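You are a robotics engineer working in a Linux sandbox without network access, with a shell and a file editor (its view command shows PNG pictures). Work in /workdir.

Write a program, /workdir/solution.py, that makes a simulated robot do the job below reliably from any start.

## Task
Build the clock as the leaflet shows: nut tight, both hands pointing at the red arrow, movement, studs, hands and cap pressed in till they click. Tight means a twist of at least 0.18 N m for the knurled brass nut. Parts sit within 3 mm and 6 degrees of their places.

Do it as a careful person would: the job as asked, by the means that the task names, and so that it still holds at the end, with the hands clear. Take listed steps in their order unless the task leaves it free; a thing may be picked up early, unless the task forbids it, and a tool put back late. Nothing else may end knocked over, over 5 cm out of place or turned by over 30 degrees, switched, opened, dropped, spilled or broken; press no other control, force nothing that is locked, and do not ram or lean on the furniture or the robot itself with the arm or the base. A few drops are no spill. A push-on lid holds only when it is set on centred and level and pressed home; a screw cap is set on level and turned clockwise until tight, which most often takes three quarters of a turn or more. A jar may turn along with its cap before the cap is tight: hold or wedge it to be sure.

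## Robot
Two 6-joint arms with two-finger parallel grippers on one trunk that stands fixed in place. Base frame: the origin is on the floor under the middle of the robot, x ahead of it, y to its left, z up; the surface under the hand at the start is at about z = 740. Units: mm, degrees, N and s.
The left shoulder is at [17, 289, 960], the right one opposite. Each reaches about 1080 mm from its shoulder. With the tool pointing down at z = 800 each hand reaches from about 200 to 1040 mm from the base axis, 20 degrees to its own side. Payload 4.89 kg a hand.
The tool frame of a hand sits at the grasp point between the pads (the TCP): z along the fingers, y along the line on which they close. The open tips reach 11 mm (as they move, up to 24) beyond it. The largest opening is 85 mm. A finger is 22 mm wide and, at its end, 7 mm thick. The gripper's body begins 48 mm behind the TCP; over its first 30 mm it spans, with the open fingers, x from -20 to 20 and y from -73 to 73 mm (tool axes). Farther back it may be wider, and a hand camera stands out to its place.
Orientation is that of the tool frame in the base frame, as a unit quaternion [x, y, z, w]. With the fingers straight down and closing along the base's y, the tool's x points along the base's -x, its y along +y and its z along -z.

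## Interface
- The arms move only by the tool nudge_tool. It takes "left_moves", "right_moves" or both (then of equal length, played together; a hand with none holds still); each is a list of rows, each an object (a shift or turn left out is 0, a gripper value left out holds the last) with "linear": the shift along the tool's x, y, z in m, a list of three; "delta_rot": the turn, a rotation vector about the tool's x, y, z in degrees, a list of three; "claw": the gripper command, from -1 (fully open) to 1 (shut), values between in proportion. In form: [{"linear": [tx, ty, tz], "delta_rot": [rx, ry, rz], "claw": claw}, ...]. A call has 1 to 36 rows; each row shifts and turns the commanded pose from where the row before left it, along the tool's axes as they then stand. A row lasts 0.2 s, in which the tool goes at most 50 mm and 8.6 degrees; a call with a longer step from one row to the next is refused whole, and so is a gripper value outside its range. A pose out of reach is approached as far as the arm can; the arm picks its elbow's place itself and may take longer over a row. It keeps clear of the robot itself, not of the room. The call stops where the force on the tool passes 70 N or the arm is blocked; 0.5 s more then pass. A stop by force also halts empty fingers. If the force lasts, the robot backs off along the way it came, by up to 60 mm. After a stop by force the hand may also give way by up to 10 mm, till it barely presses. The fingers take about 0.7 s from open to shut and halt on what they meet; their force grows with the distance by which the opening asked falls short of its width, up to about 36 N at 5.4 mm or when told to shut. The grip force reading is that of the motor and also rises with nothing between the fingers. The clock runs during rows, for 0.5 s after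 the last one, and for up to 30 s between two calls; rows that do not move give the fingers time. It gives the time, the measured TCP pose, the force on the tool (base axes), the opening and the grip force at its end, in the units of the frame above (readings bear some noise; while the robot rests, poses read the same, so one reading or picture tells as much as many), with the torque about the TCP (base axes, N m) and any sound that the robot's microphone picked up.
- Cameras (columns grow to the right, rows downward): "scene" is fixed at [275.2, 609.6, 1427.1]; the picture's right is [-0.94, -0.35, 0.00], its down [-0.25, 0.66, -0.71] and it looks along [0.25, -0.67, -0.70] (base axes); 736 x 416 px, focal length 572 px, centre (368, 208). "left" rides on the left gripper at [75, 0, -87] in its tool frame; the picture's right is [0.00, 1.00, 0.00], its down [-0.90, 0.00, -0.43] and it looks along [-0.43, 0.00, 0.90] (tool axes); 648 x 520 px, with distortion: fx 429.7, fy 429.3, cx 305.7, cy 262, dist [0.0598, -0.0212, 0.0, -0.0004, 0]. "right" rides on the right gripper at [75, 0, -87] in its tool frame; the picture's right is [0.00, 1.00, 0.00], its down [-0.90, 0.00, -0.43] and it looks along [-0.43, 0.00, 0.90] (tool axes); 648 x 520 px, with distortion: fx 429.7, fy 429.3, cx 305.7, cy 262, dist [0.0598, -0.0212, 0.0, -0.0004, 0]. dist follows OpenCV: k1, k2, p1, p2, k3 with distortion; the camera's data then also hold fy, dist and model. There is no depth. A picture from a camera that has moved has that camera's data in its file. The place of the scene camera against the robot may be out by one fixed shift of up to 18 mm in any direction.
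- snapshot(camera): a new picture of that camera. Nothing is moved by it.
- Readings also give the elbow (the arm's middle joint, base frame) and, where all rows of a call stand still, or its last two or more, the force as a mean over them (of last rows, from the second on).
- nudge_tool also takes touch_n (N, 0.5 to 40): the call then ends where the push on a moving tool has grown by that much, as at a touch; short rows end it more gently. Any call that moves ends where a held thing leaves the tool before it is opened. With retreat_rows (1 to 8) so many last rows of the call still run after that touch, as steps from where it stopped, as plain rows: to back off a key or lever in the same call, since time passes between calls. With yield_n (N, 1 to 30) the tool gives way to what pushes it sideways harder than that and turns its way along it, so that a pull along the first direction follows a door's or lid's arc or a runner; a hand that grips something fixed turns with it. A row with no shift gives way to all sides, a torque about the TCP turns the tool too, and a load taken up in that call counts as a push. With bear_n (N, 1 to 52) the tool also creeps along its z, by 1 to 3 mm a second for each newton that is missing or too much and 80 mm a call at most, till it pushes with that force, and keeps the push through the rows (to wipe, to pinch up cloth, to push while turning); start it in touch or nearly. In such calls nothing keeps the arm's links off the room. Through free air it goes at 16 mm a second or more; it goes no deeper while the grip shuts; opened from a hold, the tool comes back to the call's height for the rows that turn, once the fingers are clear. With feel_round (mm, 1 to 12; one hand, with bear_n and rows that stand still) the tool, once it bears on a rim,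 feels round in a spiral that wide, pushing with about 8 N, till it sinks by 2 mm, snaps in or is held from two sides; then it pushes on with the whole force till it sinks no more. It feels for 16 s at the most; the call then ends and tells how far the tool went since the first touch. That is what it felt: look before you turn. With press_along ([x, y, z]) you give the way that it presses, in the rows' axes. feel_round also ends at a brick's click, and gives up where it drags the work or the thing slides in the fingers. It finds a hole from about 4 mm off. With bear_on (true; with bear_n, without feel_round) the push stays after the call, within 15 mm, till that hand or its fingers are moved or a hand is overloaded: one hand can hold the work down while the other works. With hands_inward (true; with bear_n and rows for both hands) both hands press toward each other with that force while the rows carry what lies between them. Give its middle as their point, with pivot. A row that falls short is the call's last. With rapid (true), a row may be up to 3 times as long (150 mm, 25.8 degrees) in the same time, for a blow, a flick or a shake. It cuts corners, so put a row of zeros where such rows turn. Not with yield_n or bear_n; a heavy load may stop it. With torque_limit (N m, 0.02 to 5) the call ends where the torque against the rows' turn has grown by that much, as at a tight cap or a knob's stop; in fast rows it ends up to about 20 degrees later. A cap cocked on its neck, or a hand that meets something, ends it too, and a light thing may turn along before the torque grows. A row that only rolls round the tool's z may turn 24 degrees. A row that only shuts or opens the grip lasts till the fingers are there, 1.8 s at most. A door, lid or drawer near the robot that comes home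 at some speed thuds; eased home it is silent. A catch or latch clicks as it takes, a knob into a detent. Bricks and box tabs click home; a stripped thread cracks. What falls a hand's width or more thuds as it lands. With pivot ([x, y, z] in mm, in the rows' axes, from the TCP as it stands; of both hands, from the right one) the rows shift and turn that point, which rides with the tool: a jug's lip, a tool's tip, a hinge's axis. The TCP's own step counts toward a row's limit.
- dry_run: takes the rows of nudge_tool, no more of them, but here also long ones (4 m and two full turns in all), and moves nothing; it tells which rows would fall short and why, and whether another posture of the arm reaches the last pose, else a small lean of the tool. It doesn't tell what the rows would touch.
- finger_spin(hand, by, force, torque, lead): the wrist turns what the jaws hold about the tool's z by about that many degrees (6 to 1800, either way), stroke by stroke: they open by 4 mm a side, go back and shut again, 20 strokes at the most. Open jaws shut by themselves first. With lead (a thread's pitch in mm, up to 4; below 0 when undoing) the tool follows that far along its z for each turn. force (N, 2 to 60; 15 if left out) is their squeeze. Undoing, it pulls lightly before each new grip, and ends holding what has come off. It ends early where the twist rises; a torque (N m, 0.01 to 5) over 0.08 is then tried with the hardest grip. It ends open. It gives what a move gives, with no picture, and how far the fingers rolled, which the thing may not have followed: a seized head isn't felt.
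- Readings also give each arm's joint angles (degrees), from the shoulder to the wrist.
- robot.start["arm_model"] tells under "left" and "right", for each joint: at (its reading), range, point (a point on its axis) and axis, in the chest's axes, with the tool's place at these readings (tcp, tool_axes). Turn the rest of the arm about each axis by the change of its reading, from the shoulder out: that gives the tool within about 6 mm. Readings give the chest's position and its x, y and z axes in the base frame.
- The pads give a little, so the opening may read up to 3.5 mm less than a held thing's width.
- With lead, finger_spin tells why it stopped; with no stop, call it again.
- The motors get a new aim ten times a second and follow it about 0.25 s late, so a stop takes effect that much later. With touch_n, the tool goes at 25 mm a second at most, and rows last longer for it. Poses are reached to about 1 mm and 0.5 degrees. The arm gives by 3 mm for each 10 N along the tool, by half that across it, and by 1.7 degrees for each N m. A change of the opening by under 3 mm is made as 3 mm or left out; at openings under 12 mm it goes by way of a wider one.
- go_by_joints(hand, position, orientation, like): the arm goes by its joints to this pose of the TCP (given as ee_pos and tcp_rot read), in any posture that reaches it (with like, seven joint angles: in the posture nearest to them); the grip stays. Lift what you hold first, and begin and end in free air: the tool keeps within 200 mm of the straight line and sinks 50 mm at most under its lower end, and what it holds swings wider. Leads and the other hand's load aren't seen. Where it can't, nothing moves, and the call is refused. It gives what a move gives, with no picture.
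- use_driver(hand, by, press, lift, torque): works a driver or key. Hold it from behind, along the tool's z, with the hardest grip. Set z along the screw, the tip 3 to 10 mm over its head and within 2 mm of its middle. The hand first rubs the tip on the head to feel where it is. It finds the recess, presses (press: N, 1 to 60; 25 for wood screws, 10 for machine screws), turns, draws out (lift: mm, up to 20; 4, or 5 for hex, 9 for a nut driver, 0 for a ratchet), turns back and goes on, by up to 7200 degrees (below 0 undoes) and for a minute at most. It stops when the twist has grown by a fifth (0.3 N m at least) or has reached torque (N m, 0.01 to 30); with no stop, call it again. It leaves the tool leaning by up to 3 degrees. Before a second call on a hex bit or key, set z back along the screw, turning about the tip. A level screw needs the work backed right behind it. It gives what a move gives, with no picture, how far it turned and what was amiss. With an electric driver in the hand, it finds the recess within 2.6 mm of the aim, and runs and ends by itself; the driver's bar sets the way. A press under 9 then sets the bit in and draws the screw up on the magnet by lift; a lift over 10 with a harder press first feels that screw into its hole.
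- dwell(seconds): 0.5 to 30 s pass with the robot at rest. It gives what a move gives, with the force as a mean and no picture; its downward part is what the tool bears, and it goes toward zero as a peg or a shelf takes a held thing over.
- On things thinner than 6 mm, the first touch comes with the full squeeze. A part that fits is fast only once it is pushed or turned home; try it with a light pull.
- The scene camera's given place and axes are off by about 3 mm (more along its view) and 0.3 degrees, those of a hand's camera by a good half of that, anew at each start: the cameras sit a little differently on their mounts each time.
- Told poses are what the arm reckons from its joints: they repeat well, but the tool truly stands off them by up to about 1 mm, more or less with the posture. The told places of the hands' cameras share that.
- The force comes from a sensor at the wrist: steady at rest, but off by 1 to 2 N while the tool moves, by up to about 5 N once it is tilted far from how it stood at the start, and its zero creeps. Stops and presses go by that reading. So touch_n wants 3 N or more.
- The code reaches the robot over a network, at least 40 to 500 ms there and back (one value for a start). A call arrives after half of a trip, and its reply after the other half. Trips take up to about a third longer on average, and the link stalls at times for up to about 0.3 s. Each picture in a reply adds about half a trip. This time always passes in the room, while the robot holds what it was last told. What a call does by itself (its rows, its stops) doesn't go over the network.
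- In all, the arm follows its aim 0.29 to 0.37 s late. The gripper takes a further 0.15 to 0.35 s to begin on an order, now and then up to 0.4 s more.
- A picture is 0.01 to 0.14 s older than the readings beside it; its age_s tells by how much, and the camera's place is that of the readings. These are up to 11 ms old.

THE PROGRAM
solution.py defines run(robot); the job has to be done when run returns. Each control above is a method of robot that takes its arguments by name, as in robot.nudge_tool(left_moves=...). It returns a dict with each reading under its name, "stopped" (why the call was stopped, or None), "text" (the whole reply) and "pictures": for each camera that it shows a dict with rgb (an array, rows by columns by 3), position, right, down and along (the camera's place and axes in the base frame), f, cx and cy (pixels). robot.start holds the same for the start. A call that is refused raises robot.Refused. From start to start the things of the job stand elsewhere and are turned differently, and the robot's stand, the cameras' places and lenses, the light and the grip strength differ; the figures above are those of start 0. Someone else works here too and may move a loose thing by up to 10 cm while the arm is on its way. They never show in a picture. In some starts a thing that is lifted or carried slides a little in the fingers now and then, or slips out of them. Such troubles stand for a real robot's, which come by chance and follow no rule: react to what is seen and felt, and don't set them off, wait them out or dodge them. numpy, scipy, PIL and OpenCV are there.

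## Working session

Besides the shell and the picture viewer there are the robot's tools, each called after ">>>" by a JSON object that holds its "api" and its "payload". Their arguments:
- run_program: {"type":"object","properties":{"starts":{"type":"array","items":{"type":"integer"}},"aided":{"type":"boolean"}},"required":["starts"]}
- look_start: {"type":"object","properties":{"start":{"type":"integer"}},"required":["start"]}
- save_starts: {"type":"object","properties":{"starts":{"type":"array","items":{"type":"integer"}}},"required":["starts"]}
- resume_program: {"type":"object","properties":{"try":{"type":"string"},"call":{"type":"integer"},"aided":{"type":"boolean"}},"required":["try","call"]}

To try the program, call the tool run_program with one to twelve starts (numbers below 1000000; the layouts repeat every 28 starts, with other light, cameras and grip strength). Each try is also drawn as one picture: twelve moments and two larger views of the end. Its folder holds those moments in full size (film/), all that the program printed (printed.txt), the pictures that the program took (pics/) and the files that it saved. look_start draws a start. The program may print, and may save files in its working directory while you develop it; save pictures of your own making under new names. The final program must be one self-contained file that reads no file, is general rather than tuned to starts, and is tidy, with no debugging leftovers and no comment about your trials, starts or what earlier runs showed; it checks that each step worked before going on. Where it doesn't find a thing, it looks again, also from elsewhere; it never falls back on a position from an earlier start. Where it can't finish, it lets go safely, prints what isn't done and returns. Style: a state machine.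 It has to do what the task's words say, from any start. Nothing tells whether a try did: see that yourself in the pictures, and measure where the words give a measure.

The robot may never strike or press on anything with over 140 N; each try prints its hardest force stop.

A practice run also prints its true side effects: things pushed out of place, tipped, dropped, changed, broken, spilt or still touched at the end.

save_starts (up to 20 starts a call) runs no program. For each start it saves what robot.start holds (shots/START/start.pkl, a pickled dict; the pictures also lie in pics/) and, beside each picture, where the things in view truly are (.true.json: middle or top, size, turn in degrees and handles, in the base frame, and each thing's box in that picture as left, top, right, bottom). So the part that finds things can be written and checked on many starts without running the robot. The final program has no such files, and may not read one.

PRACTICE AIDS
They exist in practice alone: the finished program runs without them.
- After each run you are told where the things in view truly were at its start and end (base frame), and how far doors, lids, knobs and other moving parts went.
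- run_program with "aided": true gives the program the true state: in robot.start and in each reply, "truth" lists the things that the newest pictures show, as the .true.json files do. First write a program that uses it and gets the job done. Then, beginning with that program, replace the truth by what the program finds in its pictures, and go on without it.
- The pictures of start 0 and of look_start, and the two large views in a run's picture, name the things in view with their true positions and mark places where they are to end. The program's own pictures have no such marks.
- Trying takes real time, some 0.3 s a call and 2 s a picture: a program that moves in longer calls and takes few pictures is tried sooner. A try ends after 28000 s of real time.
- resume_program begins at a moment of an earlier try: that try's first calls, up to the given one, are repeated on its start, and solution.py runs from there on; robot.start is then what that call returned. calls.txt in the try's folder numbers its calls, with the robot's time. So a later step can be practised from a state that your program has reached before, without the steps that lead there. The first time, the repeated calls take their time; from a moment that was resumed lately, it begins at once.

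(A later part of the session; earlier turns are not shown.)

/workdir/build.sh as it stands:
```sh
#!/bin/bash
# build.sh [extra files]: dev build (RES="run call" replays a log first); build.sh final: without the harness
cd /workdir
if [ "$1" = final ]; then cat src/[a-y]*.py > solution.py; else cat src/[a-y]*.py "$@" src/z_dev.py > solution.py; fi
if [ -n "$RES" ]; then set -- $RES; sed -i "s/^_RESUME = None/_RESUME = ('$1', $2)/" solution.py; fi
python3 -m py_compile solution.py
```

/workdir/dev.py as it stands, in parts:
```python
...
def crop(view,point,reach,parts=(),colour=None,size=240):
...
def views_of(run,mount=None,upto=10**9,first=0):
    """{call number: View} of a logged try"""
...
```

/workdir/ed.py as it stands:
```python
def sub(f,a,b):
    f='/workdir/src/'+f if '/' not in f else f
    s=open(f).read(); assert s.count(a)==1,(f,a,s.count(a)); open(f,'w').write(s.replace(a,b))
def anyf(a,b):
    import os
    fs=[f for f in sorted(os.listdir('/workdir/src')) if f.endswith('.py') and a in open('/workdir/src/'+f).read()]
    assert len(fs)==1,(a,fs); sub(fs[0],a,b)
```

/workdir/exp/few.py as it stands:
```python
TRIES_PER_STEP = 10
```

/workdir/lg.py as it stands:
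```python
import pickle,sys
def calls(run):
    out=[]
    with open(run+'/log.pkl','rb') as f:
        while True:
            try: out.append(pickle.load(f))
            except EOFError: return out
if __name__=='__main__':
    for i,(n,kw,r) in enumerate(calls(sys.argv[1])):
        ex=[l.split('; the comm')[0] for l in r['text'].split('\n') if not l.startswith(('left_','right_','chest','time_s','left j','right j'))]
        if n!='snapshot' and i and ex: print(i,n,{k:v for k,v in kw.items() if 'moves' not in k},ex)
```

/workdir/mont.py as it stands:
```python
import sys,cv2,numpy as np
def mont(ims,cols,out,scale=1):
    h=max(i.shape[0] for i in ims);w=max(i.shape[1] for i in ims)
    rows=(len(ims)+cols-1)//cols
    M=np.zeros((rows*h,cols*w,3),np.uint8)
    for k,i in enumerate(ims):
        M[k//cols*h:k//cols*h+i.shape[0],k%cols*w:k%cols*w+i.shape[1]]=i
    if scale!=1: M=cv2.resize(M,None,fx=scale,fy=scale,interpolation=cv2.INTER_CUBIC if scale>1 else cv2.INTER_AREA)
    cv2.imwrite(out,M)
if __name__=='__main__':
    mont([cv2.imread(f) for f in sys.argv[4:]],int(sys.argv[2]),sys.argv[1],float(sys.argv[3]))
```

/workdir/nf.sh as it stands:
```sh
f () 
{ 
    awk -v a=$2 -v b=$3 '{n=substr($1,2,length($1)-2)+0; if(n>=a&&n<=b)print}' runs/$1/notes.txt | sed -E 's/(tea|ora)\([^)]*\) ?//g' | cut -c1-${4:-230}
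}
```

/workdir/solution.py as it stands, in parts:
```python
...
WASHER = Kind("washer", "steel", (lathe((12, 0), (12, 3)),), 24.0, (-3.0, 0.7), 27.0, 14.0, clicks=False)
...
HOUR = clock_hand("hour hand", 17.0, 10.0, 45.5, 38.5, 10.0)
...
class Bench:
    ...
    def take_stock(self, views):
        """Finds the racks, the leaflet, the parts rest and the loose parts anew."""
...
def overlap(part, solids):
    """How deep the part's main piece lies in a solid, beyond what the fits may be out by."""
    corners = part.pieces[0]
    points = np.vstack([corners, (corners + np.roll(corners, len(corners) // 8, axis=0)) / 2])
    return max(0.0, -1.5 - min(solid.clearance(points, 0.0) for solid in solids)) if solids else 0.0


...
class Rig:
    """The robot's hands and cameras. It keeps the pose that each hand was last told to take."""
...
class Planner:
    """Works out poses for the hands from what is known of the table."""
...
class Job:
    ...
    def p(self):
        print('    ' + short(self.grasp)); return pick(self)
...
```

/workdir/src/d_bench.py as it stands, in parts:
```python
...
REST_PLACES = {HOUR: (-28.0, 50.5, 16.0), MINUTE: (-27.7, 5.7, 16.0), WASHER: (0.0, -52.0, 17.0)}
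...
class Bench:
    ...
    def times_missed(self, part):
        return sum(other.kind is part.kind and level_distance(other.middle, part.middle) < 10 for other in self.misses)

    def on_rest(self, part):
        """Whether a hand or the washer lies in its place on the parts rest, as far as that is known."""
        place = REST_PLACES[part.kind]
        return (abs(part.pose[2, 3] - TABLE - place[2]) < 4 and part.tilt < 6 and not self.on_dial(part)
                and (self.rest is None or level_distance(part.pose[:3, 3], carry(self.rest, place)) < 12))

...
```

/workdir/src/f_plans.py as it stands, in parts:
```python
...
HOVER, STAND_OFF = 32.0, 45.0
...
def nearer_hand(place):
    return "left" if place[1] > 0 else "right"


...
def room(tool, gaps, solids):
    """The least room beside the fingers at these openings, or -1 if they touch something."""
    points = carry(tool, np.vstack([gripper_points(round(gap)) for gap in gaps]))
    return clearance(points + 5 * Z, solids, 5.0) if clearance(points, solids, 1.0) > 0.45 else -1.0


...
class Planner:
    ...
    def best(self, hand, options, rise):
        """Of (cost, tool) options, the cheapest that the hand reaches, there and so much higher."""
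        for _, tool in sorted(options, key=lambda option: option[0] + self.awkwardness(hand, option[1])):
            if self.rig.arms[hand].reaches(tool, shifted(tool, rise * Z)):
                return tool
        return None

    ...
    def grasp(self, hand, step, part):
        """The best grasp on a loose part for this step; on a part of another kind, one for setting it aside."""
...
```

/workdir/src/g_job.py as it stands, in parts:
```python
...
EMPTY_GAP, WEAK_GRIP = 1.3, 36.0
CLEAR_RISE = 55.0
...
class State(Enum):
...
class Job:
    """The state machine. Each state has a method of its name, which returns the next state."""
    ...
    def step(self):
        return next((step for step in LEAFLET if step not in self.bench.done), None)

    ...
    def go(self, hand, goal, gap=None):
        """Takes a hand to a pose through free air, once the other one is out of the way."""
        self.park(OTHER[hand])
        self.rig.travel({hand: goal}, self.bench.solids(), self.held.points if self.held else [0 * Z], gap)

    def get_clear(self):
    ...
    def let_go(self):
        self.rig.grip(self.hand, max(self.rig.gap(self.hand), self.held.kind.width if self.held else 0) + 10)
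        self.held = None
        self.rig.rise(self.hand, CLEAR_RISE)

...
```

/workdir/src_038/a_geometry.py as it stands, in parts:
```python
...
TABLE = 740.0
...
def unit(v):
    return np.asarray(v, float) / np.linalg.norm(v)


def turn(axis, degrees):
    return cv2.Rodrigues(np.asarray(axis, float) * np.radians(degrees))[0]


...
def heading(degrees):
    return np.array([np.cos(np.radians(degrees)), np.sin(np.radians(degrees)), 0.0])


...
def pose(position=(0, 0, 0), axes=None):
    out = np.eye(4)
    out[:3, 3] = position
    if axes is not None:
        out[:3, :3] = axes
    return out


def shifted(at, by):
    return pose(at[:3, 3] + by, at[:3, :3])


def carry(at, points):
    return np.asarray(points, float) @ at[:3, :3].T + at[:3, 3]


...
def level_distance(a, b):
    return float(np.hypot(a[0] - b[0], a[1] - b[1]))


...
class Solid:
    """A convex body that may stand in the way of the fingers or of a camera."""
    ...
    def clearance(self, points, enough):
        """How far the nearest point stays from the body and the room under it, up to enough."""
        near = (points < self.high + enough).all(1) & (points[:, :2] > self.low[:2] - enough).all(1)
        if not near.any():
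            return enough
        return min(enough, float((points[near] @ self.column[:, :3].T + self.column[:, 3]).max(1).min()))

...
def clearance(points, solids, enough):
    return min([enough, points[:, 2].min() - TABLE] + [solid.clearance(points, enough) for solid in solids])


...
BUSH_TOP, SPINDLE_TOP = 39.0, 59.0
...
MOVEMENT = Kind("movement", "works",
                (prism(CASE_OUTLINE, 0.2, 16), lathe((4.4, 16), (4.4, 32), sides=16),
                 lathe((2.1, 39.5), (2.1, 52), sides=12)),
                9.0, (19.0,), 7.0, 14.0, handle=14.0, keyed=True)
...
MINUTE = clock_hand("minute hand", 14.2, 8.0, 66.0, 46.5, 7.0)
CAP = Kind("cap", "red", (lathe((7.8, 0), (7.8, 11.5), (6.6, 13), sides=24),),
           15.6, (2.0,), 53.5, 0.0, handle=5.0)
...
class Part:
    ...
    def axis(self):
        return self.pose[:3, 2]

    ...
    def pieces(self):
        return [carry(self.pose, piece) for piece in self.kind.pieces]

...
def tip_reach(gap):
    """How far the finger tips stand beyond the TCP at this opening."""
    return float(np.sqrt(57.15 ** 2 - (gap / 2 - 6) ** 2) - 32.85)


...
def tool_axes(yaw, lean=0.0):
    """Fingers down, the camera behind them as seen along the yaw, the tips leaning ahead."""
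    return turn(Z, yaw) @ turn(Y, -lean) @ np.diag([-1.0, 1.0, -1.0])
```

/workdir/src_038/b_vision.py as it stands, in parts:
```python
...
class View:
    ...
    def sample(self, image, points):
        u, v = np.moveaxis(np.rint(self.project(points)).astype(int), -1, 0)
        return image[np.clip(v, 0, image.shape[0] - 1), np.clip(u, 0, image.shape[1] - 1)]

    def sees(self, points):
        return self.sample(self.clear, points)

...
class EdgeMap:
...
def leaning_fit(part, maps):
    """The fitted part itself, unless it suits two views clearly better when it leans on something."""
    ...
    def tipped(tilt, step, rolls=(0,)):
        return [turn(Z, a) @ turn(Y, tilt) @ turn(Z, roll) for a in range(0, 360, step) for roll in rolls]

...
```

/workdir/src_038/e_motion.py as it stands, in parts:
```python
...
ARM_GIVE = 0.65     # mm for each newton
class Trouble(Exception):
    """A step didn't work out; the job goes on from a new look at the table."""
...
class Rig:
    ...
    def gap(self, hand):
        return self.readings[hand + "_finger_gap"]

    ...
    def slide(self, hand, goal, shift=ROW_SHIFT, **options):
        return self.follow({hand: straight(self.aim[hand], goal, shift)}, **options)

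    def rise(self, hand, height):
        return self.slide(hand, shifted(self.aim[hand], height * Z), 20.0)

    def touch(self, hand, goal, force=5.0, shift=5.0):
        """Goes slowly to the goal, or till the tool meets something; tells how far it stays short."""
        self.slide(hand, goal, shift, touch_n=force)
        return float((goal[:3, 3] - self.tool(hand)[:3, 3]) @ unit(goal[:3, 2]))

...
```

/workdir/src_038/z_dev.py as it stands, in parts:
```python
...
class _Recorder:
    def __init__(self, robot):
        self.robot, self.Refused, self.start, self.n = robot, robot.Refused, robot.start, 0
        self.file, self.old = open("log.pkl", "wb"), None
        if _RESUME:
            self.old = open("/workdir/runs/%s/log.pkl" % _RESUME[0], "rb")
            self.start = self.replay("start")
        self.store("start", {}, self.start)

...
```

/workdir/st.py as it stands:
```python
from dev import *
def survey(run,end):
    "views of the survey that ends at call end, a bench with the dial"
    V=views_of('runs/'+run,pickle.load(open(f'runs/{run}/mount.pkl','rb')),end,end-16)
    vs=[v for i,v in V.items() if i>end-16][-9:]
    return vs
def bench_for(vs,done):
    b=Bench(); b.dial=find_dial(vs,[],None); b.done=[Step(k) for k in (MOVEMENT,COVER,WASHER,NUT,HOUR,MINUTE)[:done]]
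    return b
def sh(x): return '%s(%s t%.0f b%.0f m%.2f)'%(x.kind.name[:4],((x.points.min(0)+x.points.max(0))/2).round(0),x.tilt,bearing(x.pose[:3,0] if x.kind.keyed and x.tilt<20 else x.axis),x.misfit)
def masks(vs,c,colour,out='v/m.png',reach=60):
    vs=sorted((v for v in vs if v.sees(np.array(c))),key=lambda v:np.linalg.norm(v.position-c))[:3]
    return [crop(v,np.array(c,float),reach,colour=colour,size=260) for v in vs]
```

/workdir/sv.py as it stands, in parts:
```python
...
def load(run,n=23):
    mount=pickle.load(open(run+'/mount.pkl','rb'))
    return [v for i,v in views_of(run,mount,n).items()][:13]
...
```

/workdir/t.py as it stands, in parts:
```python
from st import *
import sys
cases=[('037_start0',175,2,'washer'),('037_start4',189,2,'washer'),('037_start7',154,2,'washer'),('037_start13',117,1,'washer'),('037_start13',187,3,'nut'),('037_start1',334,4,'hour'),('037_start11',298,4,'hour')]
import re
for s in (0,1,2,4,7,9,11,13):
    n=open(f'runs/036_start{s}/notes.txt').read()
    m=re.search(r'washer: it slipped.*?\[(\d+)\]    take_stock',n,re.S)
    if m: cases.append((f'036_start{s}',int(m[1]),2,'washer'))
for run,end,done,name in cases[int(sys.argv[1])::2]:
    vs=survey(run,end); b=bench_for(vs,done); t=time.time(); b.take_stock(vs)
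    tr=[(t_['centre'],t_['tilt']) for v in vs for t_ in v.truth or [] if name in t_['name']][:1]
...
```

View /workdir/v/m.png

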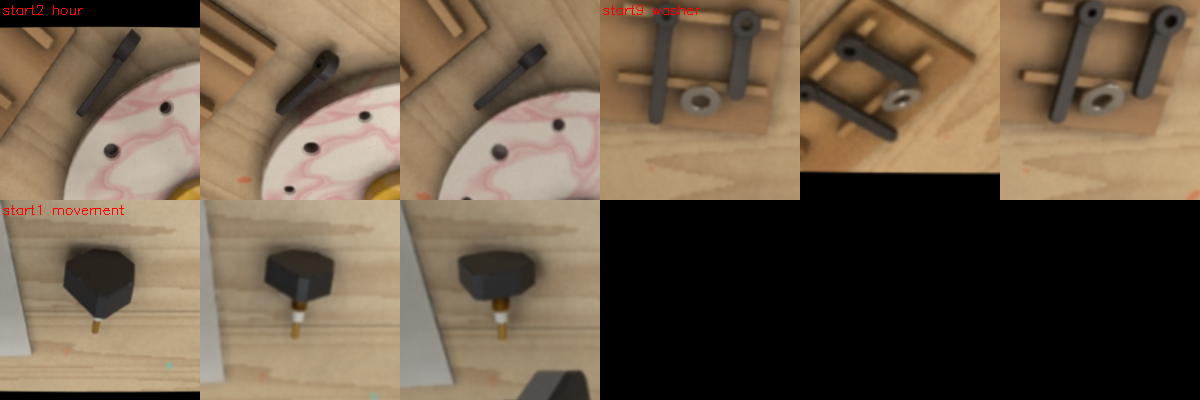

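```bash
cd /workdir; . nf.sh; f 041_start13 560 608 200 | grep -v locate_dial; f 041_start4 395 430 200 | grep -v locate_dial; f 041_start9 214 247 260 | grep -v locate_dial
```

```text
[560] cap: it slipped out of the fingers
[560] RECOVER cap t1132
[560] SURVEY cap t1132
[580]    take_stock dial [802.6 -39.9 739.7] b-91.7 racks 2 rest True n=13 cap(727,-275,7 t0 m0.13) cpu4
[580]    errand G(right SET_IN c1 open26 lean0 cap([ 726.6 -274.7  740.5] t0 b0 m0.13))
[580] LOOK cap t1160
[584]    look_closer cap([ 727.3 -274.5  740.3] t0 b0 m0.15)
[584]     G(right SET_IN c0 open26 lean0 cap([ 727.3 -274.5  740.3] t0 b0 m0.15))
[584] PICK cap t1170
[586]    adjust [ 0.2 -0.1  0.2] m0.13
[588]    touch 5N 0.7 
[589]    grip right 15.7 37N
[590] SET_IN cap t1180
[592]    fit_held moved [-0.1  0.  -0.1] turn 0.0 m0.05
[594]    touch 7N 11.5 stop
[595]    feel_in [-1.0, 0.3, -0.1] z825.4
[598]    fit_held moved [0.1 0.1 0.2] turn 0.0 m0.05
[600]    touch 7N 11.5 stop
[601]    feel_in [-2.0, -0.4, -0.1] z825.2
[604]    fit_held moved [-0.1 -0.  -0.2] turn 0.0 m0.05
[606]    touch 7N 11.7 stop
[607]    feel_in [-2.0, 8.2, -3.2] z822.0
[608]    touch 14N 15.3 stop
[398]    take_stock dial [633.   35.8 740.3] b3.4 racks 2 rest True n=15 cap(629,-340,6 t0 m0.15) hou(638,-125,4 t0 m0.34) min(662,-174,20 t0 m0.25) cpu8
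[398]    errand G(right SET_IN c3 open21 lean0 hour([ 637.6 -125.3  740.1] t0 b1 m0.34))
[398] LOOK hour hand t884
[403]    look_closer hour([ 636.5 -125.2  740.3] t0 b-40 m0.40)
[403]    errand G(right SET_ASIDE c42 open31 lean0 teal([ 597.7 -143.2  758. ] t0 b0 m0.35))
[403] LOOK hour hand t902
[407]    look_closer teal([ 597.4 -142.9  758.1] t0 b0 m0.16) err[-0.6  1.1  0.1] y-89 t0
[407]     G(right SET_ASIDE c42 open31 lean0 teal([ 597.4 -142.9  758.1] t0 b0 m0.16))
[407] PICK hour hand t909
[409]    adjust [ 0.2 -0.1  0.2] m0.10
[411]    touch 5N -0.8 
[412]    grip right 20.5 37N
[413] SET_ASIDE hour hand t919
[415]    touch 4N 5.9 stop
[417]    errand G(right SET_ASIDE c42 open24 lean0 minu([ 661.9 -174.8  755.7] t0 b-5 m0.17))
[417] LOOK hour hand t927
[421]    look_closer minu([ 662.  -174.4  756. ] t0 b-6 m0.25)
[421]     G(right SET_ASIDE c42 open24 lean0 minu([ 662.  -174.4  756. ] t0 b-6 m0.25))
[421] PICK hour hand t933
[423]    adjust [ 0.2  0.  -0.2] m0.15
[425]    touch 5N 0.1 
[426]    grip right 14.3 37N
[427] SET_ASIDE hour hand t944
[429]    touch 4N 5.4 stop
[214]    grip right 24.0 32N
[215] SET_IN washer t546
[215]    DROP at row 3 of 8
[217] washer: it slipped out of the fingers
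[217] RECOVER washer t550
[217] SURVEY washer t550
[238]    take_stock dial [740.8  38.1 739.5] b175.9 racks 2 rest True n=17 cap(635,-348,6 t0 m0.05) nut(719,-370,4 t0 m0.05) hou(759,-122,20 t0 m0.21) min(754,-168,20 t0 m0.15) was(710,69,17 t31 m0.25) cpu19
[238]    errand None
[238] LOOK washer t586
[242]    look_closer wash([708.4  64.3 753.6] t33 b10 m0.33)
[242]    errand None
[242] PRESS washer t614
[246]    touch 4N 1.4 stop
[246]    feel_top -2.62
[247] washer: the finger tips find its seat -3 mm off its height
[247] RECOVER washer t627
[247] SURVEY washer t627
```

```bash
cd /workdir; . nf.sh; f 041_start7 325 500 150 | grep -v 'locate_dial\|adjust\|LOOK\|errand\|SURVEY\|RECOVER' | cut -c1-130| head -70; python3 - <<'EOF'
from dev import *
ims=[]
for run,idx,c,r in (('041_start13',[582,584,586],(727,-275,747),25),('041_start11',[257,259,261],(589,-16,770),110)):
    V=views_of('runs/'+run,pickle.load(open(f'runs/{run}/mount.pkl','rb')),idx[-1],idx[0]-2)
    ims+=[crop(v,np.array(c,float),r,size=260) for i,v in V.items() if i>=idx[0]-1][-3:]
mont(ims,6,'v/m.png')
EOF
```

```text
[331]    take_stock dial [693.  -21.5 740.7] b108.8 racks 2 rest True n=15 cap(694,-393,7 t0 m0.07) hou(702,-76,20 t0 m0.04) min(7
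[335]    look_closer hour([702.  -75.8 756. ] t0 b50 m0.02)
[335]     G(right SET_IN c1 open24 lean0 hour([702.  -75.8 756. ] t0 b50 m0.02))
[335] PICK hour hand t804
[339]    touch 5N -0.8 
[340]    grip right 16.8 23N
[341] SET_IN hour hand t816
[343]    fit_held moved [-0.1  0.  -0.2] turn 0.1 m0.02
[345]    touch 7N 7.1 stop
[346]    fit_held moved [-0.3  0.1 -0.4] turn 0.5 m0.04
[347]    touch 14N 15.1 stop
[348]    touch 21N 17.7 stop
[349]    touch 30N 25.5 stop
[351] CHECK hour hand t838
[352]    fit_seat hour hand m0.10 d0.4 turn -2.0
[352] PRESS hour hand t838
[356]    touch 4N 5.3 stop
[356]    feel_top 1.26
[357]    touch 14N 15.0 stop
[358]    touch 21N 18.8 stop heard: snap
[363]    look_closer minu([ 756.6 -229.1  756. ] t0 b-0 m0.13)
[363]     G(right SET_IN c0 open24 lean0 minu([ 756.6 -229.1  756. ] t0 b-0 m0.13))
[363] PICK minute hand t860
[367]    touch 5N -0.4 
[368]    grip right 14.4 23N
[369] minute hand: it slipped out of the fingers
[391]    take_stock dial [692.2 -22.  740.7] b108.8 racks 2 rest True n=14 cap(694,-393,7 t0 m0.05) min(751,-230,20 t0 m0.11) cpu6
[395]    look_closer minu([ 752.1 -229.2  756. ] t0 b1 m0.14)
[395]     G(right SET_IN c0 open24 lean0 minu([ 752.1 -229.2  756. ] t0 b1 m0.14))
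[395] PICK minute hand t922
[399]    touch 5N -0.8 
[400]    grip right 14.4 22N
[401] SET_IN minute hand t934
[401]    DROP at row 11 of 16
[403] minute hand: it slipped out of the fingers
[423]    take_stock dial [692.3 -21.9 740.6] b108.8 racks 2 rest True n=14 cap(694,-393,7 t0 m0.05) min(768,395,20 t0 m0.13) cpu7
[428]    look_closer minu([768.3 394.8 756.2] t0 b90 m0.24)
[428]     G(left SET_IN c1 open24 lean0 minu([768.3 394.8 756.2] t0 b90 m0.24))
[428] PICK minute hand t994
[432]    touch 5N 2.1 stop
[434]    grip left 4.8 20N
[434] minute hand: the fingers closed to 5 mm, not to 14 mm
[456]    take_stock dial [692.1 -21.8 740.6] b108.8 racks 2 rest True n=14 cap(694,-393,7 t0 m0.05) min(676,-99,20 t0 m0.24) cpu6
[460]    look_closer minu([676.4 -99.3 757.2] t0 b68 m0.18)
[460]     G(right SET_IN c1 open24 lean0 minu([676.4 -99.3 757.2] t0 b68 m0.18))
[460] PICK minute hand t1057
[464]    touch 5N 0.3 
[465]    grip right 14.8 23N
[466] SET_IN minute hand t1069
[468]    fit_held moved [-0.3  0.1 -0.4] turn 0.2 m0.11
[470]    touch 7N 12.7 stop
[471]    fit_held moved [-0.  0. -0.] turn 0.0 m0.26
[472]    feel_in [-1.3, 0.1, -8.9] | snap | it sank and bears again, or is held from two sides z810.1
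[474] CHECK minute hand t1090
[475]    fit_seat minute hand m0.28 d0.2 turn -0.4
[479]    look_closer cap([ 694.5 -392.9  740.2] t0 b0 m0.06)
[479]     G(right SET_IN c0 open26 lean0 cap([ 694.5 -392.9  740.2] t0 b0 m0.06))
[479] PICK cap t1099
[483]    touch 5N -0.0 
[484]    grip right 15.6 23N
[485] SET_IN cap t1110
[485]    DROP at row 7 of 11
[487] cap: it slipped out of the fingers
```

View /workdir/v/m.png

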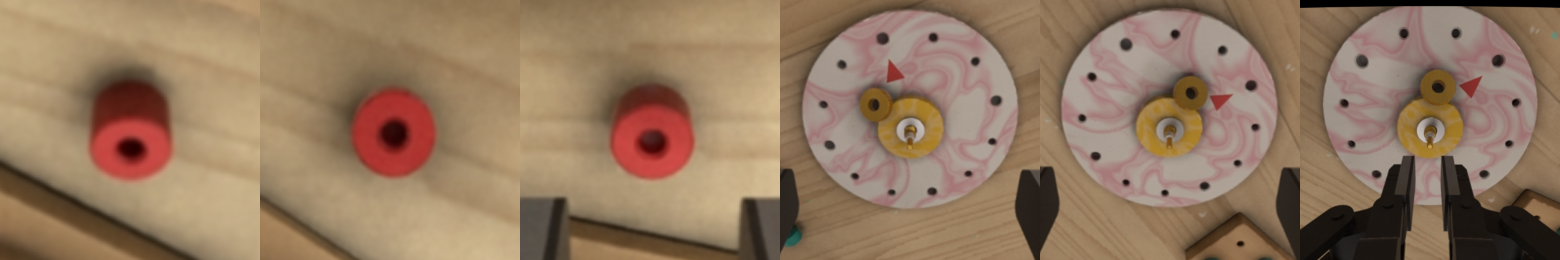

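```bash
cd /workdir; cp -r src src_041; cat > e2.py <<'EOF'
from ed import *
# flipped parts, the cap's bore
anyf('''    @cached_property
    def solids(self):
        return [Solid(piece) for piece in self.pieces]
''','''    @cached_property
    def solids(self):
        return [Solid(piece) for piece in self.pieces]

    def turned_over(self):
        return Part(self.kind, self.pose @ pose(self.kind.top * Z, turn(X, 180)), self.misfit)
''')
anyf('''self.held = Part(kind, self.held.pose @ pose(kind.top * Z, turn(X, 180)))''','''self.held = self.held.turned_over()''')
anyf('''    def washers(self, centre, reach):''','''    def shows_bore(self, part):
        """Whether the top of an upright part is dark in its middle."""
        rings = [[radius * heading(a) + part.kind.top * Z for a in range(0, 360, 30)] for radius in (1.0, 5.0)]
        middle, rim = np.median(self.sample(self.rgb[..., 0], carry(part.pose, rings)), axis=1)
        return middle < 0.7 * rim

    def washers(self, centre, reach):''')
anyf('''        return leaning_fit(fit, maps)

    def find_parts''','''        if kind is CAP and fit.tilt < 6 and view.shows_bore(fit):
            return fit.turned_over()
        return leaning_fit(fit, maps)

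    def find_parts''')
# priors
anyf('''        """Grows for a part that fits badly, lies far off or off its rest, or has been missed before."""
        far_off = max(0.0, level_distance(part.middle, self.dial[:3, 3]) - 380) / 500
        off_rest = part.kind in REST_PLACES and not self.on_rest(part)
        return part.misfit + far_off + 0.2 * off_rest + 0.2 * self.times_missed(part)
''','''        """Grows for a part that fits badly, lies in an unlikely place, or has been missed before."""
        far_off = max(0.0, level_distance(part.middle, self.dial[:3, 3]) - 380)
        if self.taken is not None and self.taken.kind is part.kind and not part.kind.pin:
            far_off += max(0.0, level_distance(part.middle, self.taken.middle) - 350)
        off_rest = part.kind in REST_PLACES and not self.on_rest(part)
        return part.misfit + far_off / 500 + 0.2 * off_rest + 0.2 * self.times_missed(part)
''')
anyf('''        self.misses = []    # parts that weren't there at a closer look, or that the fingers didn't get
''','''        self.misses = []    # parts that weren't there at a closer look, or that the fingers didn't get
        self.taken = None   # the part that was picked up last, as it lay
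''')
anyf('''        self.bench.misses.pop()
        self.bench.loose.remove(grasp.part)
''','''        self.bench.taken = self.bench.misses.pop()
        self.bench.loose.remove(grasp.part)
''')
# a part on the spindle is let go
anyf('''    def topmost(self, part):''','''    def at_spindle(self, part):
        return level_distance(part.middle, self.dial[:3, 3]) < 6 and part.middle[2] < TABLE + SPINDLE_TOP

    def topmost(self, part):''')
anyf('''    def get_clear(self):
        rig = self.rig
        self.held_gap = rig.gap(self.hand)
        if self.held_gap < EMPTY_GAP:
            self.held = None
''','''    def get_clear(self):
        """Raises the hands. A held part is set aside, or left on the spindle, where it might lift the clock."""
        rig = self.rig
        self.held_gap = rig.gap(self.hand)
        if self.held is not None:
            part = Part(self.held.kind, rig.tool(self.hand) @ self.held.pose)
            if self.held_gap < EMPTY_GAP or part.kind is not MOVEMENT and self.bench.at_spindle(part):
                self.held = None
''')
# dragging
anyf('''    SET_ASIDE = auto()
    SET_IN = auto()
    TIGHTEN''','''    SET_ASIDE = auto()
    DRAG = auto()
    SET_IN = auto()
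    TIGHTEN''')
anyf('''            unsure = (part for part in self.bench.loose if part.kind is self.step.kind and not part.examined)
            self.part = self.grasp.part if self.grasp else next(unsure, None)
            if self.part is not None:
                self.hand = self.grasp.hand if self.grasp else nearer_hand(self.part.middle)
                return State.LOOK
''','''            stuck = (part for part in self.bench.loose if part.kind is self.step.kind and not self.bench.at_spindle(part))
            self.part = self.grasp.part if self.grasp else next(stuck, None)
            if self.part is not None:
                self.hand = self.grasp.hand if self.grasp else nearer_hand(self.part.middle)
                return State.DRAG if self.part.examined and not self.grasp else State.LOOK
''')
anyf('''    def set_in(self):''','''    def drag(self):
        """Draws a part that can't be grasped where it lies into the open, with the finger tips on its top."""
        hand, rig = self.hand, self.rig
        self.bench.misses.append(self.part)
        tool, way = self.planner.dragging(hand, self.part)
        self.go(hand, shifted(tool, STAND_OFF * Z), 0.0)
        rig.slide(hand, shifted(tool, 25 * Z))
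        rig.touch(hand, shifted(tool, -(self.part.kind.middle + 3) * Z), 4.0, 2.5)
        if rig.readings["stopped"]:
            bearing_down = shifted(rig.aim[hand], -4 * ARM_GIVE * Z)
            rig.slide(hand, bearing_down)
            rig.slide(hand, shifted(bearing_down, way), 5.0, touch_n=10.0)
        rig.rise(hand, CLEAR_RISE)
        return State.SURVEY

    def set_in(self):''')
anyf('''    def pressing(self, step, first_hand):''','''    def dragging(self, hand, part):
        """The tool's pose with the shut finger tips on top of a part, and the shift that draws it into the open."""
        solids, points = self.bench.solids([part]), part.points
        beside = [solid for solid in solids if solid.high[2] > points[:, 2].min() + 3]
        top = np.r_[part.middle[:2], part.pieces[0][:, 2].max()]

        def openness(way):
            return sum(min(solid.clearance(points + share * way, 40.0) for solid in beside) for share in (0.2, 0.5, 1))

        for way in sorted((40 * heading(a) for a in range(0, 360, 20)), key=openness, reverse=True)[:6]:
            options = []
            for yaw, lean, offset in itertools.product(range(0, 360, 30), (0, 20), (0, 7, -7)):
                tool = pose(top, tool_axes(yaw, lean)) @ pose((offset, 0, -tip_reach(0)))
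                if all(room(shifted(tool, share * way + 4 * Z * bool(lean)), (0,), solids) > 0 for share in (0, 0.5, 1)):
                    options.append((lean / 4 + abs(offset) / 3, tool))
            tool = self.best(hand, options, 60.0)
            if tool is not None:
                return tool, way
        raise Trouble(f"the fingers can't get at the {part.kind.name}")

    def pressing(self, step, first_hand):''')
EOF
python3 e2.py; sed -n 1,60p dev.py; grep -n "def survey\|def look_at" src/g_job.py
```

```text
import glob,json,pickle,time,sys
for f in sorted(glob.glob('/workdir/src/[a-y]*.py')): exec(compile(open(f).read(),f,'exec'))
from mont import mont
np.set_printoptions(precision=2,suppress=True,linewidth=200)
def loadview(f,hand,wood=None):
    d=json.load(open(f+'.json')); d['rgb']=cv2.imread(f+'.png')[:,:,::-1].copy()
    return View(d,hand,pose(d['tcp'],Rotation.from_quat(d['rot']).as_matrix()),d['gap'],wood)
def survey_views(run):
    vs=[]
    for h in HANDS:
        first=loadview(f'{run}/{h[0].upper()}0',h)
        vs+=[first]+[loadview(f'{run}/{h[0].upper()}{k}',h,first.wood) for k in (1,2)]
    return vs
def truth(s): return json.load(open(f'/workdir/shots/{s%28}/pics/000_scene.true.json'))['things']
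def crop(view,point,reach,parts=(),colour=None,size=240):
    c=view.project(point);half=reach/view.pixel_size(point);k=size/2/half
    M=np.array([[k,0,size/2-k*c[0]],[0,k,size/2-k*c[1]]])
    im=np.uint8(np.clip(cv2.warpAffine(view.rgb,M,(size,size),flags=cv2.INTER_CUBIC),0,255))[:,:,::-1].copy()
    if colour:
        m=np.uint8(cv2.warpAffine(view.score(colour),M,(size,size),borderValue=-1)>0)
        cv2.drawContours(im,cv2.findContours(m,cv2.RETR_LIST,cv2.CHAIN_APPROX_NONE)[0],-1,(255,255,255),1)
    for p in parts:
        pts=outline(view,[carry(p.pose,q) for q in p.kind.pieces],4/k)
        for q,ok in zip(view.project(pts),view.sees(pts)): cv2.circle(im,tuple(int(round(x)) for x in M@np.r_[q,1]),1,(255,0,0) if ok else (0,255,255),-1)
    return im
from lg import calls
def views_of(run,mount=None,upto=10**9,first=0):
    """{call number: View} of a logged try"""
    out={};wood={};rd={}
    for i,(n,kw,r) in enumerate(calls(run)):
        rd.update(r)
        if i>upto: break
        if n=='snapshot' and kw['camera'] in HANDS and (i>=first or kw['camera'] not in wood):
            h=kw['camera'];p=dict(r['pictures'][h]);p['rgb']=cv2.imdecode(p['rgb'],1)
            v=View(p,h,pose(rd[h+'_ee_pos'],Rotation.from_quat(rd[h+'_tcp_rot']).as_matrix()),rd[h+'_finger_gap'],wood.get(h));wood[h]=v.wood
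            if mount: v.correct(np.array(mount[h]))
            v.truth=r.get('truth');out[i]=v
    return out
68:    def survey(self):
397:    def look_at_dial(self):
```

```bash
cd /workdir; cat > e2.py <<'EOF'
from ed import *
anyf('''            stuck = (part for part in self.bench.loose if part.kind is self.step.kind and not self.bench.at_spindle(part))
''','''            stuck = (part for part in self.bench.loose
                     if part.kind is self.step.kind and not (part.examined and self.bench.at_spindle(part)))
''')
EOF
python3 e2.py
python3 - <<'EOF'
s=open('/workdir/src/z_dev.py').read()
s=s.replace('''        if _RESUME:
            self.old''','''        global _RESUME
        if _RESUME:
            _RESUME = min(_RESUME, key=lambda r: abs(r[2] - robot.start["time_s"]) + np.abs(np.subtract(r[3], robot.start["right_ee_pos"] + robot.start["left_ee_pos"])).sum())
            self.old''')
open('/workdir/src/z_dev.py','w').write(s)
s=open('/workdir/build.sh').read()
s=s.replace('''if [ -n "$RES" ]; then set -- $RES; sed -i "s/^_RESUME = None/_RESUME = ('$1', $2)/" solution.py; fi''','''if [ -n "$RES" ]; then R=$(python3 res.py $RES); sed -i "s/^_RESUME = None/_RESUME = $R/" solution.py; fi''')
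open('/workdir/build.sh','w').write(s)
open('/workdir/res.py','w').write('''import sys
from lg import calls
out=[]
for run,n in zip(sys.argv[1::2],map(int,sys.argv[2::2])):
    rd={}
    for _,_,r in calls('runs/'+run)[:n+1]: rd.update(r)
    out.append((run,n,float(rd['time_s']),[float(x) for x in list(rd['right_ee_pos'])+list(rd['left_ee_pos'])]))
print(out)
''')
EOF
cat > chk.py <<'EOF'
# offline: the drag plans and the cap's bore on logged states
from st import *
import time
class R: pass
def rig_of(run,n):
    L=calls('runs/'+run); rb=R(); rb.start=dict(L[0][2])
    for _,_,r in L[1:n+1]: rb.start.update(r)
    return Rig(rb)
for run,end,done,kind in (('041_start1',65,0,MOVEMENT),('041_start2',397,4,HOUR),('041_start4',398,4,HOUR),('041_start13',580,6,CAP),('041_start9',238,2,WASHER)):
    V=views_of('runs/'+run,pickle.load(open(f'runs/{run}/mount.pkl','rb')),end,end-22); vs=[v for i,v in V.items() if i>end-22][-11:]
    b=bench_for(vs,done); b.take_stock(vs); p=[x for x in b.loose if x.kind is kind][0]
    pl=Planner(rig_of(run,end),b); t=time.time()
    try: tool,way=pl.dragging(nearer_hand(p.middle),p); print(run,sh(p),tool[:3,3],tool[:3,2],way,time.time()-t)
    except Trouble as e: print(run,sh(p),e)
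    if kind is WASHER: print([sh(x) for x in b.find_parts(kind,vs)], [(overlap(x,b.solids([x]))) for x in [p]])
EOF
python3 chk.py
```

```text
041_start1 move([871. 170. 760.] t90 b-7 m0.15) [854.57 172.68 803.58] [ 0.  0. -1.] [-6.95 39.39  0.  ] 0.34582066535949707
041_start2 hour([ 677. -136.  744.] t0 b-170 m0.29) [ 695.4  -141.34  771.09] [ 0.  0. -1.] [ -6.95 -39.39   0.  ] 0.2368776798248291
041_start4 hour([ 656. -125.  744.] t0 b-4 m0.35) [ 637.48 -125.42  771.39] [ 0.  0. -1.] [-6.95 39.39  0.  ] 0.5931713581085205
041_start13 cap([ 727. -275.  747.] t180 b-90 m0.13) [ 726.63 -274.67  777.52] [ 0.  0. -1.] [40.  0.  0.] 0.7301604747772217
041_start9 wash([712.  67. 755.] t22 b-13 m0.28) [708.6   72.91 785.14] [ 0.  0. -1.] [37.59 13.68  0.  ] 0.5327575206756592
['wash([ 805. -147.  754.] t28 b-16 m0.29)'] [4.503739284737321]
```

```bash
cd /workdir; cat > e2.py <<'EOF'
from ed import *
anyf('''        return part.misfit + far_off / 500 + 0.2 * off_rest + 0.2 * self.times_missed(part)
''','''        return part.misfit + far_off / 500 + 0.03 * overlap(part, self.solids()) + 0.2 * (off_rest + self.times_missed(part))
''')
EOF
python3 e2.py; python3 chk.py | tail -2; RES="041_start1 67 041_start2 401 041_start4 435 041_start13 580 041_start9 238 041_start0 190" ./build.sh exp/drop.py exp/trace.py exp/few.py; grep -n "^_RESUME" solution.py | cut -c1-300; for p in "1 67" "2 401" "13 580"; do set -- $p; sed -n "$(($2-1)),$(($2+2))p" runs/041_start$1/calls.txt | cut -c1-100; done
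```

```text
041_start9 wash([ 805. -147.  754.] t28 b-16 m0.29) [ 805.15 -146.64  785.15] [ 0.  0. -1.] [37.59 13.68  0.  ] 0.7776427268981934
['wash([712.  67. 755.] t22 b-13 m0.28)'] [0.5552480832039919]
2289:_RESUME = [('041_start1', 67, 162.1, [329.4, -418.4, 1099.2, 773.0, 173.2, 844.6]), ('041_start2', 401, 884.3, [733.8, -102.3, 831.3, 399.8, 558.8, 1018.6]), ('041_start4', 435, 960.4, [675.6, -92.1, 831.8, 400.8, 559.9, 1019.2]), ('041_start13', 580, 1159.7, [775.7, -76.8, 920.1, 400.9, 560.4,
66 162.1 s nudge_tool
67 162.2 s snapshot
68 166.3 s nudge_tool
69 166.4 s snapshot
400 884.3 s nudge_tool
401 884.6 s snapshot
402 888.3 s nudge_tool
403 888.6 s snapshot
579 1159.7 s nudge_tool
580 1160.0 s snapshot
581 1167.0 s nudge_tool
582 1167.3 s snapshot
```

>>> {"api": "resume_program", "payload": {"try": "041_start2", "call": 401, "aided": true}}

```text
start 2: the program ran to its end; ended at 1046 s after 68 calls; force stops 0; side effects: none; picture: runs/042_start2/film.png
truly, at the start (base frame, mm): marbled clock dial middle [702.0, -34.0, 748.0], turned -85.0 degrees; yellow centre cover middle [442.0, 274.0, 745.0], turned 109.0 degrees; steel washer middle [714.0, -294.0, 758.0], turned -90.0 degrees; small orange stud middle [480.0, 251.0, 748.0], turned -79.0 degrees; large teal stud middle [481.0, 118.0, 760.0], turned -106.0 degrees; small orange stud middle [449.0, 48.0, 748.0], turned -108.0 degrees; small orange stud middle [634.0, 196.0, 748.0], turned 150.0 degrees; small orange stud middle [521.0, 106.0, 760.0], turned -106.0 degrees; large teal stud middle [619.0, 145.0, 750.0], turned -51.0 degrees; small orange stud middle [495.0, -177.0, 748.0], turned -65.0 degrees; small orange stud middle [541.0, -220.0, 760.0],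 turned -90.0 degrees; large teal stud middle [579.0, -319.0, 750.0], turned -148.0 degrees; large teal stud middle [583.0, -178.0, 760.0], turned -90.0 degrees; small orange stud middle [618.0, -245.0, 748.0], turned 91.0 degrees; small orange stud middle [583.0, -262.0, 760.0], turned -90.0 degrees; clock movement middle [760.0, 190.0, 758.0], turned 66.0 degrees
truly, at the end (base frame, mm): marbled clock dial middle [700.0, -27.0, 748.0], turned -87.0 degrees; yellow centre cover middle [700.0, -27.0, 762.0], turned 90.0 degrees; steel washer middle [700.0, -27.0, 769.0], turned -88.0 degrees; large teal stud middle [481.0, 118.0, 760.0], turned -106.0 degrees; small orange stud middle [449.0, 48.0, 748.0], turned -108.0 degrees; small orange stud middle [634.0, 196.0, 748.0], turned 150.0 degrees; small orange stud middle [521.0, 106.0, 760.0], turned -106.0 degrees; large teal stud middle [619.0, 145.0, 750.0], turned -51.0 degrees; small orange stud middle [495.0, -177.0, 748.0], turned -65.0 degrees; small orange stud middle [541.0, -220.0, 760.0], turned -90.0 degrees; large teal stud middle [579.0, -319.0, 750.0], turned -148.0 degrees; large teal stud middle [583.0, -178.0, 760.0], turned -90.0 degrees; small orange stud middle [618.0, -245.0, 748.0], turned 91.0 degrees; small orange stud middle [583.0, -262.0, 760.0], turned -90.0 degrees; clock movement middle [700.0, -27.0, 773.0], turned -87.0 degrees; knurled brass nut middle [700.0, -27.0, 774.0], turned -10.0 degrees
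real time 441 s, cpu 273 s
```

```bash
cd /workdir; ls runs | tail -3
```

```text
041_start7
041_start9
042_start2
```

```bash
cd /workdir; . nf.sh; f 042_start2 401 470 170 | grep -v 'locate_dial\|adjust'; python3 - <<'EOF'
from dev import *
V=views_of('runs/042_start2',pickle.load(open('runs/042_start2/mount.pkl','rb')),470,398)
c=np.array([690,-150,745.]); ims=[]
for i,v in V.items():
    if i>398 and v.sees(c) and np.linalg.norm(v.position-c)<330:
        im=crop(v,c,80,size=200); cv2.putText(im,str(i),(2,14),0,.45,(0,0,255),1); ims.append(im)
mont(ims,6,'v/m.png')
EOF
```

```text
[401]    look_closer hour([ 684.9 -132.6  740. ] t0 b124 m0.45)
[401]    errand None
[401] DRAG hour hand t884
[404]    touch 4N 11.4 stop
[407] SURVEY hour hand t926
[427]    take_stock dial [701.2 -32.9 740.1] b4.7 racks 2 rest True n=15 cap(691,-383,7 t0 m0.04) hou(652,-147,4 t0 m0.35) min(400,-99,4 t0 m0.06) cpu8
[427]    errand G(right SET_IN c3 open21 lean0 hour([ 652.4 -147.3  740.1] t0 b4 m0.35))
[427] LOOK hour hand t960
[431]    look_closer None
[431] hour hand: the hour hand isn't where it was seen
[431] RECOVER hour hand t975
[432] SURVEY hour hand t977
[452]    take_stock dial [701.3 -32.9 740. ] b4.8 racks 2 rest True n=15 cap(692,-383,6 t0 m0.04) hou(652,-145,7 t43 m0.21) min(400,-100,4 t0 m0.09) cpu7
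[452]    errand G(right SET_ASIDE c49 open24 lean0 hour([ 652.  -147.6  744.6] t43 b89 m0.21))
[452] LOOK hour hand t1006
[456]    look_closer hour([ 652.4 -148.8  748.4] t79 b93 m0.32)
[456]     G(right SET_ASIDE c43 open21 lean0 hour([ 652.4 -148.8  748.4] t79 b93 m0.32))
[456] PICK hour hand t1019
[460]    touch 5N -0.1 
[461]    grip right 7.1 39N
[462] SET_ASIDE hour hand t1030
[464]    touch 4N 6.0 stop
[467] FINISH hour hand t1042
[467] Not done: teal stud at 12 o'clock, teal stud at 3 o'clock, teal stud at 6 o'clock, teal stud at 9 o'clock, orange stud at 1 o'clock, orange stud at 2 o'clock, orang
```

View /workdir/v/m.png

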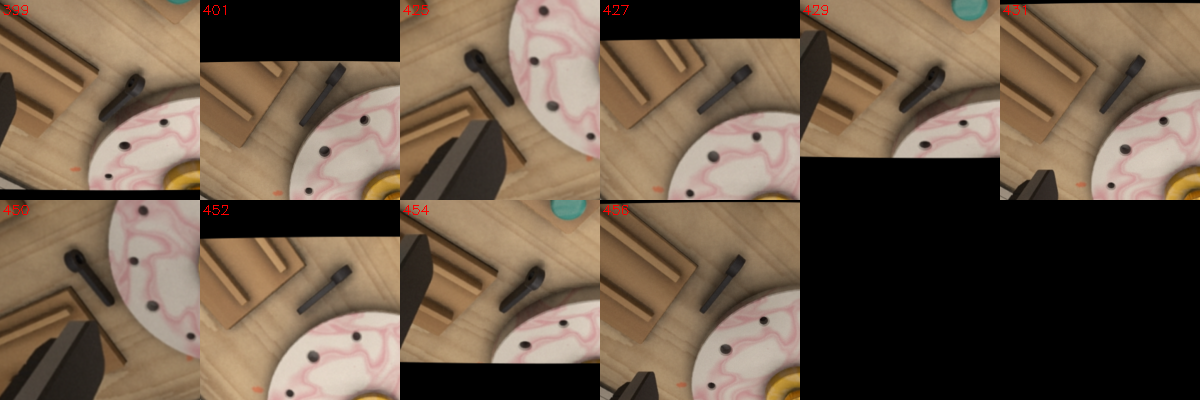

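```bash
cd /workdir; python3 - <<'EOF'
from lg import calls
import numpy as np
L=calls('runs/042_start2')
for i in list(range(402,408))+list(range(457,len(L))):
    n,k,r=L[i]
    d=[t['centre'] for t in r.get('truth') or [] if 'dial' in t['name']]
    print(i,n,len(k.get('right_moves',[])),r.get('right_ee_pos'),r.get('right_wrist_force'),r.get('right_finger_gap'),(r.get('stopped') or '')[:30],d)
EOF
```

```text
402 nudge_tool 7 [684.6, -140.0, 815.4] [1.1, 0.9, -1.0] 0.0  [[702.0, -33.0, 748.0]]
403 nudge_tool 1 [684.9, -140.1, 795.6] [1.2, 0.1, -0.3] 0.0  [[702.0, -33.0, 748.0]]
404 nudge_tool 13 [685.2, -140.0, 775.9] [1.7, 0.1, 0.1] 0.0 stopped in row 10 (right hand) [[702.0, -33.0, 748.0]]
405 nudge_tool 1 [685.2, -140.0, 775.8] [0.6, 0.0, 3.7] 0.0  [[702.0, -33.0, 748.0]]
406 nudge_tool 9 [672.2, -151.9, 776.5] [0.4, -0.1, -0.9] 0.0 stopped in row 7 (right hand): [[702.0, -33.0, 748.0]]
407 nudge_tool 3 [671.9, -151.8, 831.2] [1.0, 0.2, -0.8] 0.0  [[702.0, -33.0, 748.0]]
457 nudge_tool 2 [652.2, -145.5, 810.8] [1.2, 0.9, -0.7] 21.1  [[702.0, -33.0, 748.0]]
458 snapshot 0 None None None  [[702.0, -33.0, 748.0]]
459 nudge_tool 1 [652.2, -145.3, 795.6] [1.5, 0.3, -0.5] 21.1  [[702.0, -33.0, 748.0]]
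460 nudge_tool 6 [652.4, -145.3, 765.8] [1.5, 0.3, -0.9] 21.1  [[702.0, -33.0, 748.0]]
461 nudge_tool 1 [652.4, -145.8, 765.0] [1.3, -2.0, -0.3] 7.1  [[700.0, -27.0, 748.0]]
462 nudge_tool 3 [652.5, -145.5, 811.0] [1.4, 0.4, -1.1] 7.1  [[700.0, -27.0, 748.0]]
463 nudge_tool 10 [399.1, -220.7, 804.5] [2.1, 0.1, -1.0] 7.1  [[700.0, -27.0, 748.0]]
464 nudge_tool 12 [400.0, -220.4, 764.9] [2.0, 0.4, -0.6] 6.9 stopped in row 12 (right hand) [[700.0, -27.0, 748.0]]
465 nudge_tool 5 [403.6, -206.8, 770.6] [1.7, -0.3, -0.8] 6.9  [[700.0, -27.0, 748.0]]
466 nudge_tool 1 [403.5, -206.8, 770.6] [1.6, -0.1, -0.8] 27.6  [[700.0, -27.0, 748.0]]
467 nudge_tool 3 [403.1, -207.0, 824.7] [1.5, -0.4, -0.7] 27.6  [[700.0, -27.0, 748.0]]
468 nudge_tool 2 [403.4, -206.9, 850.4] [0.9, -0.3, -0.4] 27.6  [[700.0, -27.0, 748.0]]
469 nudge_tool 8 [330.3, -419.3, 1100.6] [0.9, 0.4, -1.1] 27.6  [[700.0, -27.0, 748.0]]
```

```bash
cd /workdir; ls runs/042_start2/film; python3 - <<'EOF'
import cv2,glob
from mont import mont
fs=sorted(glob.glob('/workdir/runs/042_start2/film/*'))
ims=[cv2.resize(cv2.imread(f)[120:340,260:560],None,fx=1.7,fy=1.7) for f in fs if cv2.imread(f).shape[0]==416][-3:]
mont(ims,3,'v/m.png')
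EOF
```

```text
00_0s.png
01_24s.png
02_79s.png
03_126s.png
04_161s.png
05_231s.png
06_289s.png
07_388s.png
08_493s.png
09_709s.png
10_881s.png
11_1046s.pngTraceback (most recent call last):
  File "<stdin>", line 5, in <module>
  File "/workdir/mont.py", line 3, in mont
    h=max(i.shape[0] for i in ims);w=max(i.shape[1] for i in ims)
ValueError: max() iterable argument is empty
```

View /workdir/v/m.png

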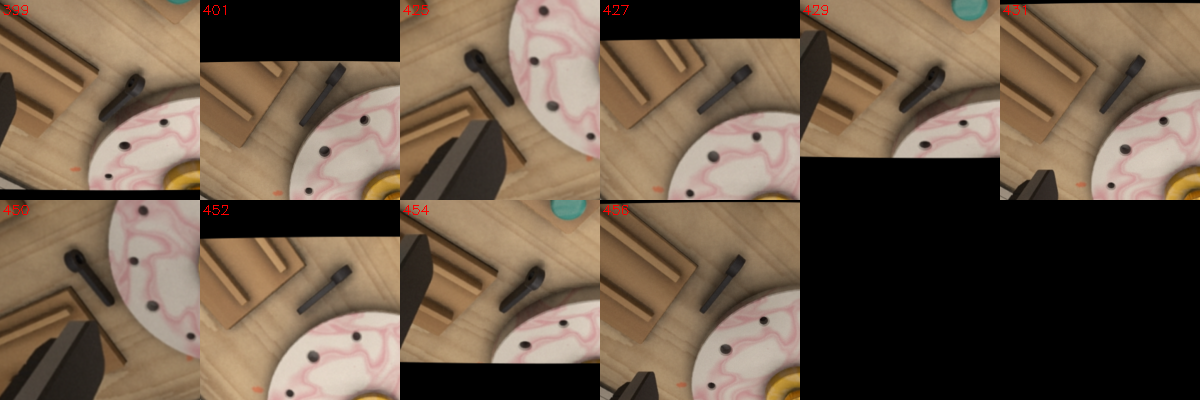

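```bash
cd /workdir; cat > e2.py <<'EOF'
from ed import *
anyf('''    if part.kind in (HOUR, MINUTE):
        return [part.pose[:3, 1], -part.pose[:3, 1]]
    if 15 < part.tilt < 165:
        return [sign * unit(np.cross(part.axis, Z)) for sign in (1, -1)]
''','''    if part.kind in (HOUR, MINUTE):
        return [sign * unit(np.cross(Z, part.pose[:3, 0])) for sign in (1, -1)]
    if 15 < part.tilt < 165:
        return [sign * unit(np.cross(part.axis, Z)) for sign in (1, -1)]
''')
anyf('''        return [tipped(0, 10)]
''','''        return [tipped(0, 10), [axes @ turn(X, 90) for axes in tipped(3.5, 10)]]
''')
anyf('''        if self.held.kind in (HOUR, MINUTE) and self.held_gap < self.grasp.width - 3.6:''','''        if self.held.kind in (HOUR, MINUTE) and abs(self.held.axis[1]) > 0.5:''')
anyf('''        self.bench.loose.append(Part(self.held.kind, rig.tool(hand) @ self.held.pose))
        self.let_go()
''','''        self.bench.loose.append(Part(self.held.kind, rig.tool(hand) @ self.held.pose))
        self.let_go()
''')
EOF
python3 e2.py; cat > exp/once.py <<'EOF'
_accept = Job.accept
def _once(self):
    r = _accept(self)
    return State.FINISH if _recorder.n > _RESUME[1] else r
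Job.accept = _once
EOF
python3 chk.py; sed -n '/^def setting_grasps/,/^def passing/p' src/f_plans.py
```

```text
041_start1 move([871. 170. 760.] t90 b-7 m0.15) [854.57 172.68 803.58] [ 0.  0. -1.] [-6.95 39.39  0.  ] 0.31620025634765625
041_start2 hour([ 677. -136.  744.] t0 b-170 m0.29) [ 695.4  -141.34  771.09] [ 0.  0. -1.] [ -6.95 -39.39   0.  ] 0.22039580345153809
041_start4 hour([ 656. -125.  744.] t0 b-4 m0.35) [ 637.48 -125.42  771.39] [ 0.  0. -1.] [-6.95 39.39  0.  ] 0.605304479598999
041_start13 cap([ 727. -275.  747.] t180 b-90 m0.13) [ 726.63 -274.67  777.52] [ 0.  0. -1.] [40.  0.  0.] 0.7316033840179443
041_start9 wash([ 805. -147.  754.] t28 b-16 m0.29) [ 805.15 -146.64  785.15] [ 0.  0. -1.] [37.59 13.68  0.  ] 0.8000671863555908
['wash([712.  67. 755.] t22 b-13 m0.28)'] [0.5552480832039919]
def setting_grasps(part):
    """Grasps from the part's top, with which it can go straight into the clock unless it leans on something."""
    kind = part.kind
    use, detour = (Use.SET_ASIDE, 40) if part.tilt > 6 and not kind.pin else (Use.SET_IN, 0)
    pitches = (0,) if kind in (WASHER, NUT) else PITCHES if part.tilt < 15 else PITCHES + (30, -30)
    for closing, pitch, (rank, level) in itertools.product(closings(part), pitches, enumerate(kind.tips)):
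        tool = tool_on_top(part, closing, pitch, level, kind.width)
        if angle_between(tool[:3, 2], -Z) < 34:
            for offset in (0,) if pitch else (0, 4, -4):
                cost = detour + 0.3 * abs(pitch) + 0.6 * abs(offset) + 8 * rank
                yield Grasp(use, tool @ pose(offset * X), kind.width, cost, kind.top - level < 3.5)


def passing_grasps(part):
```

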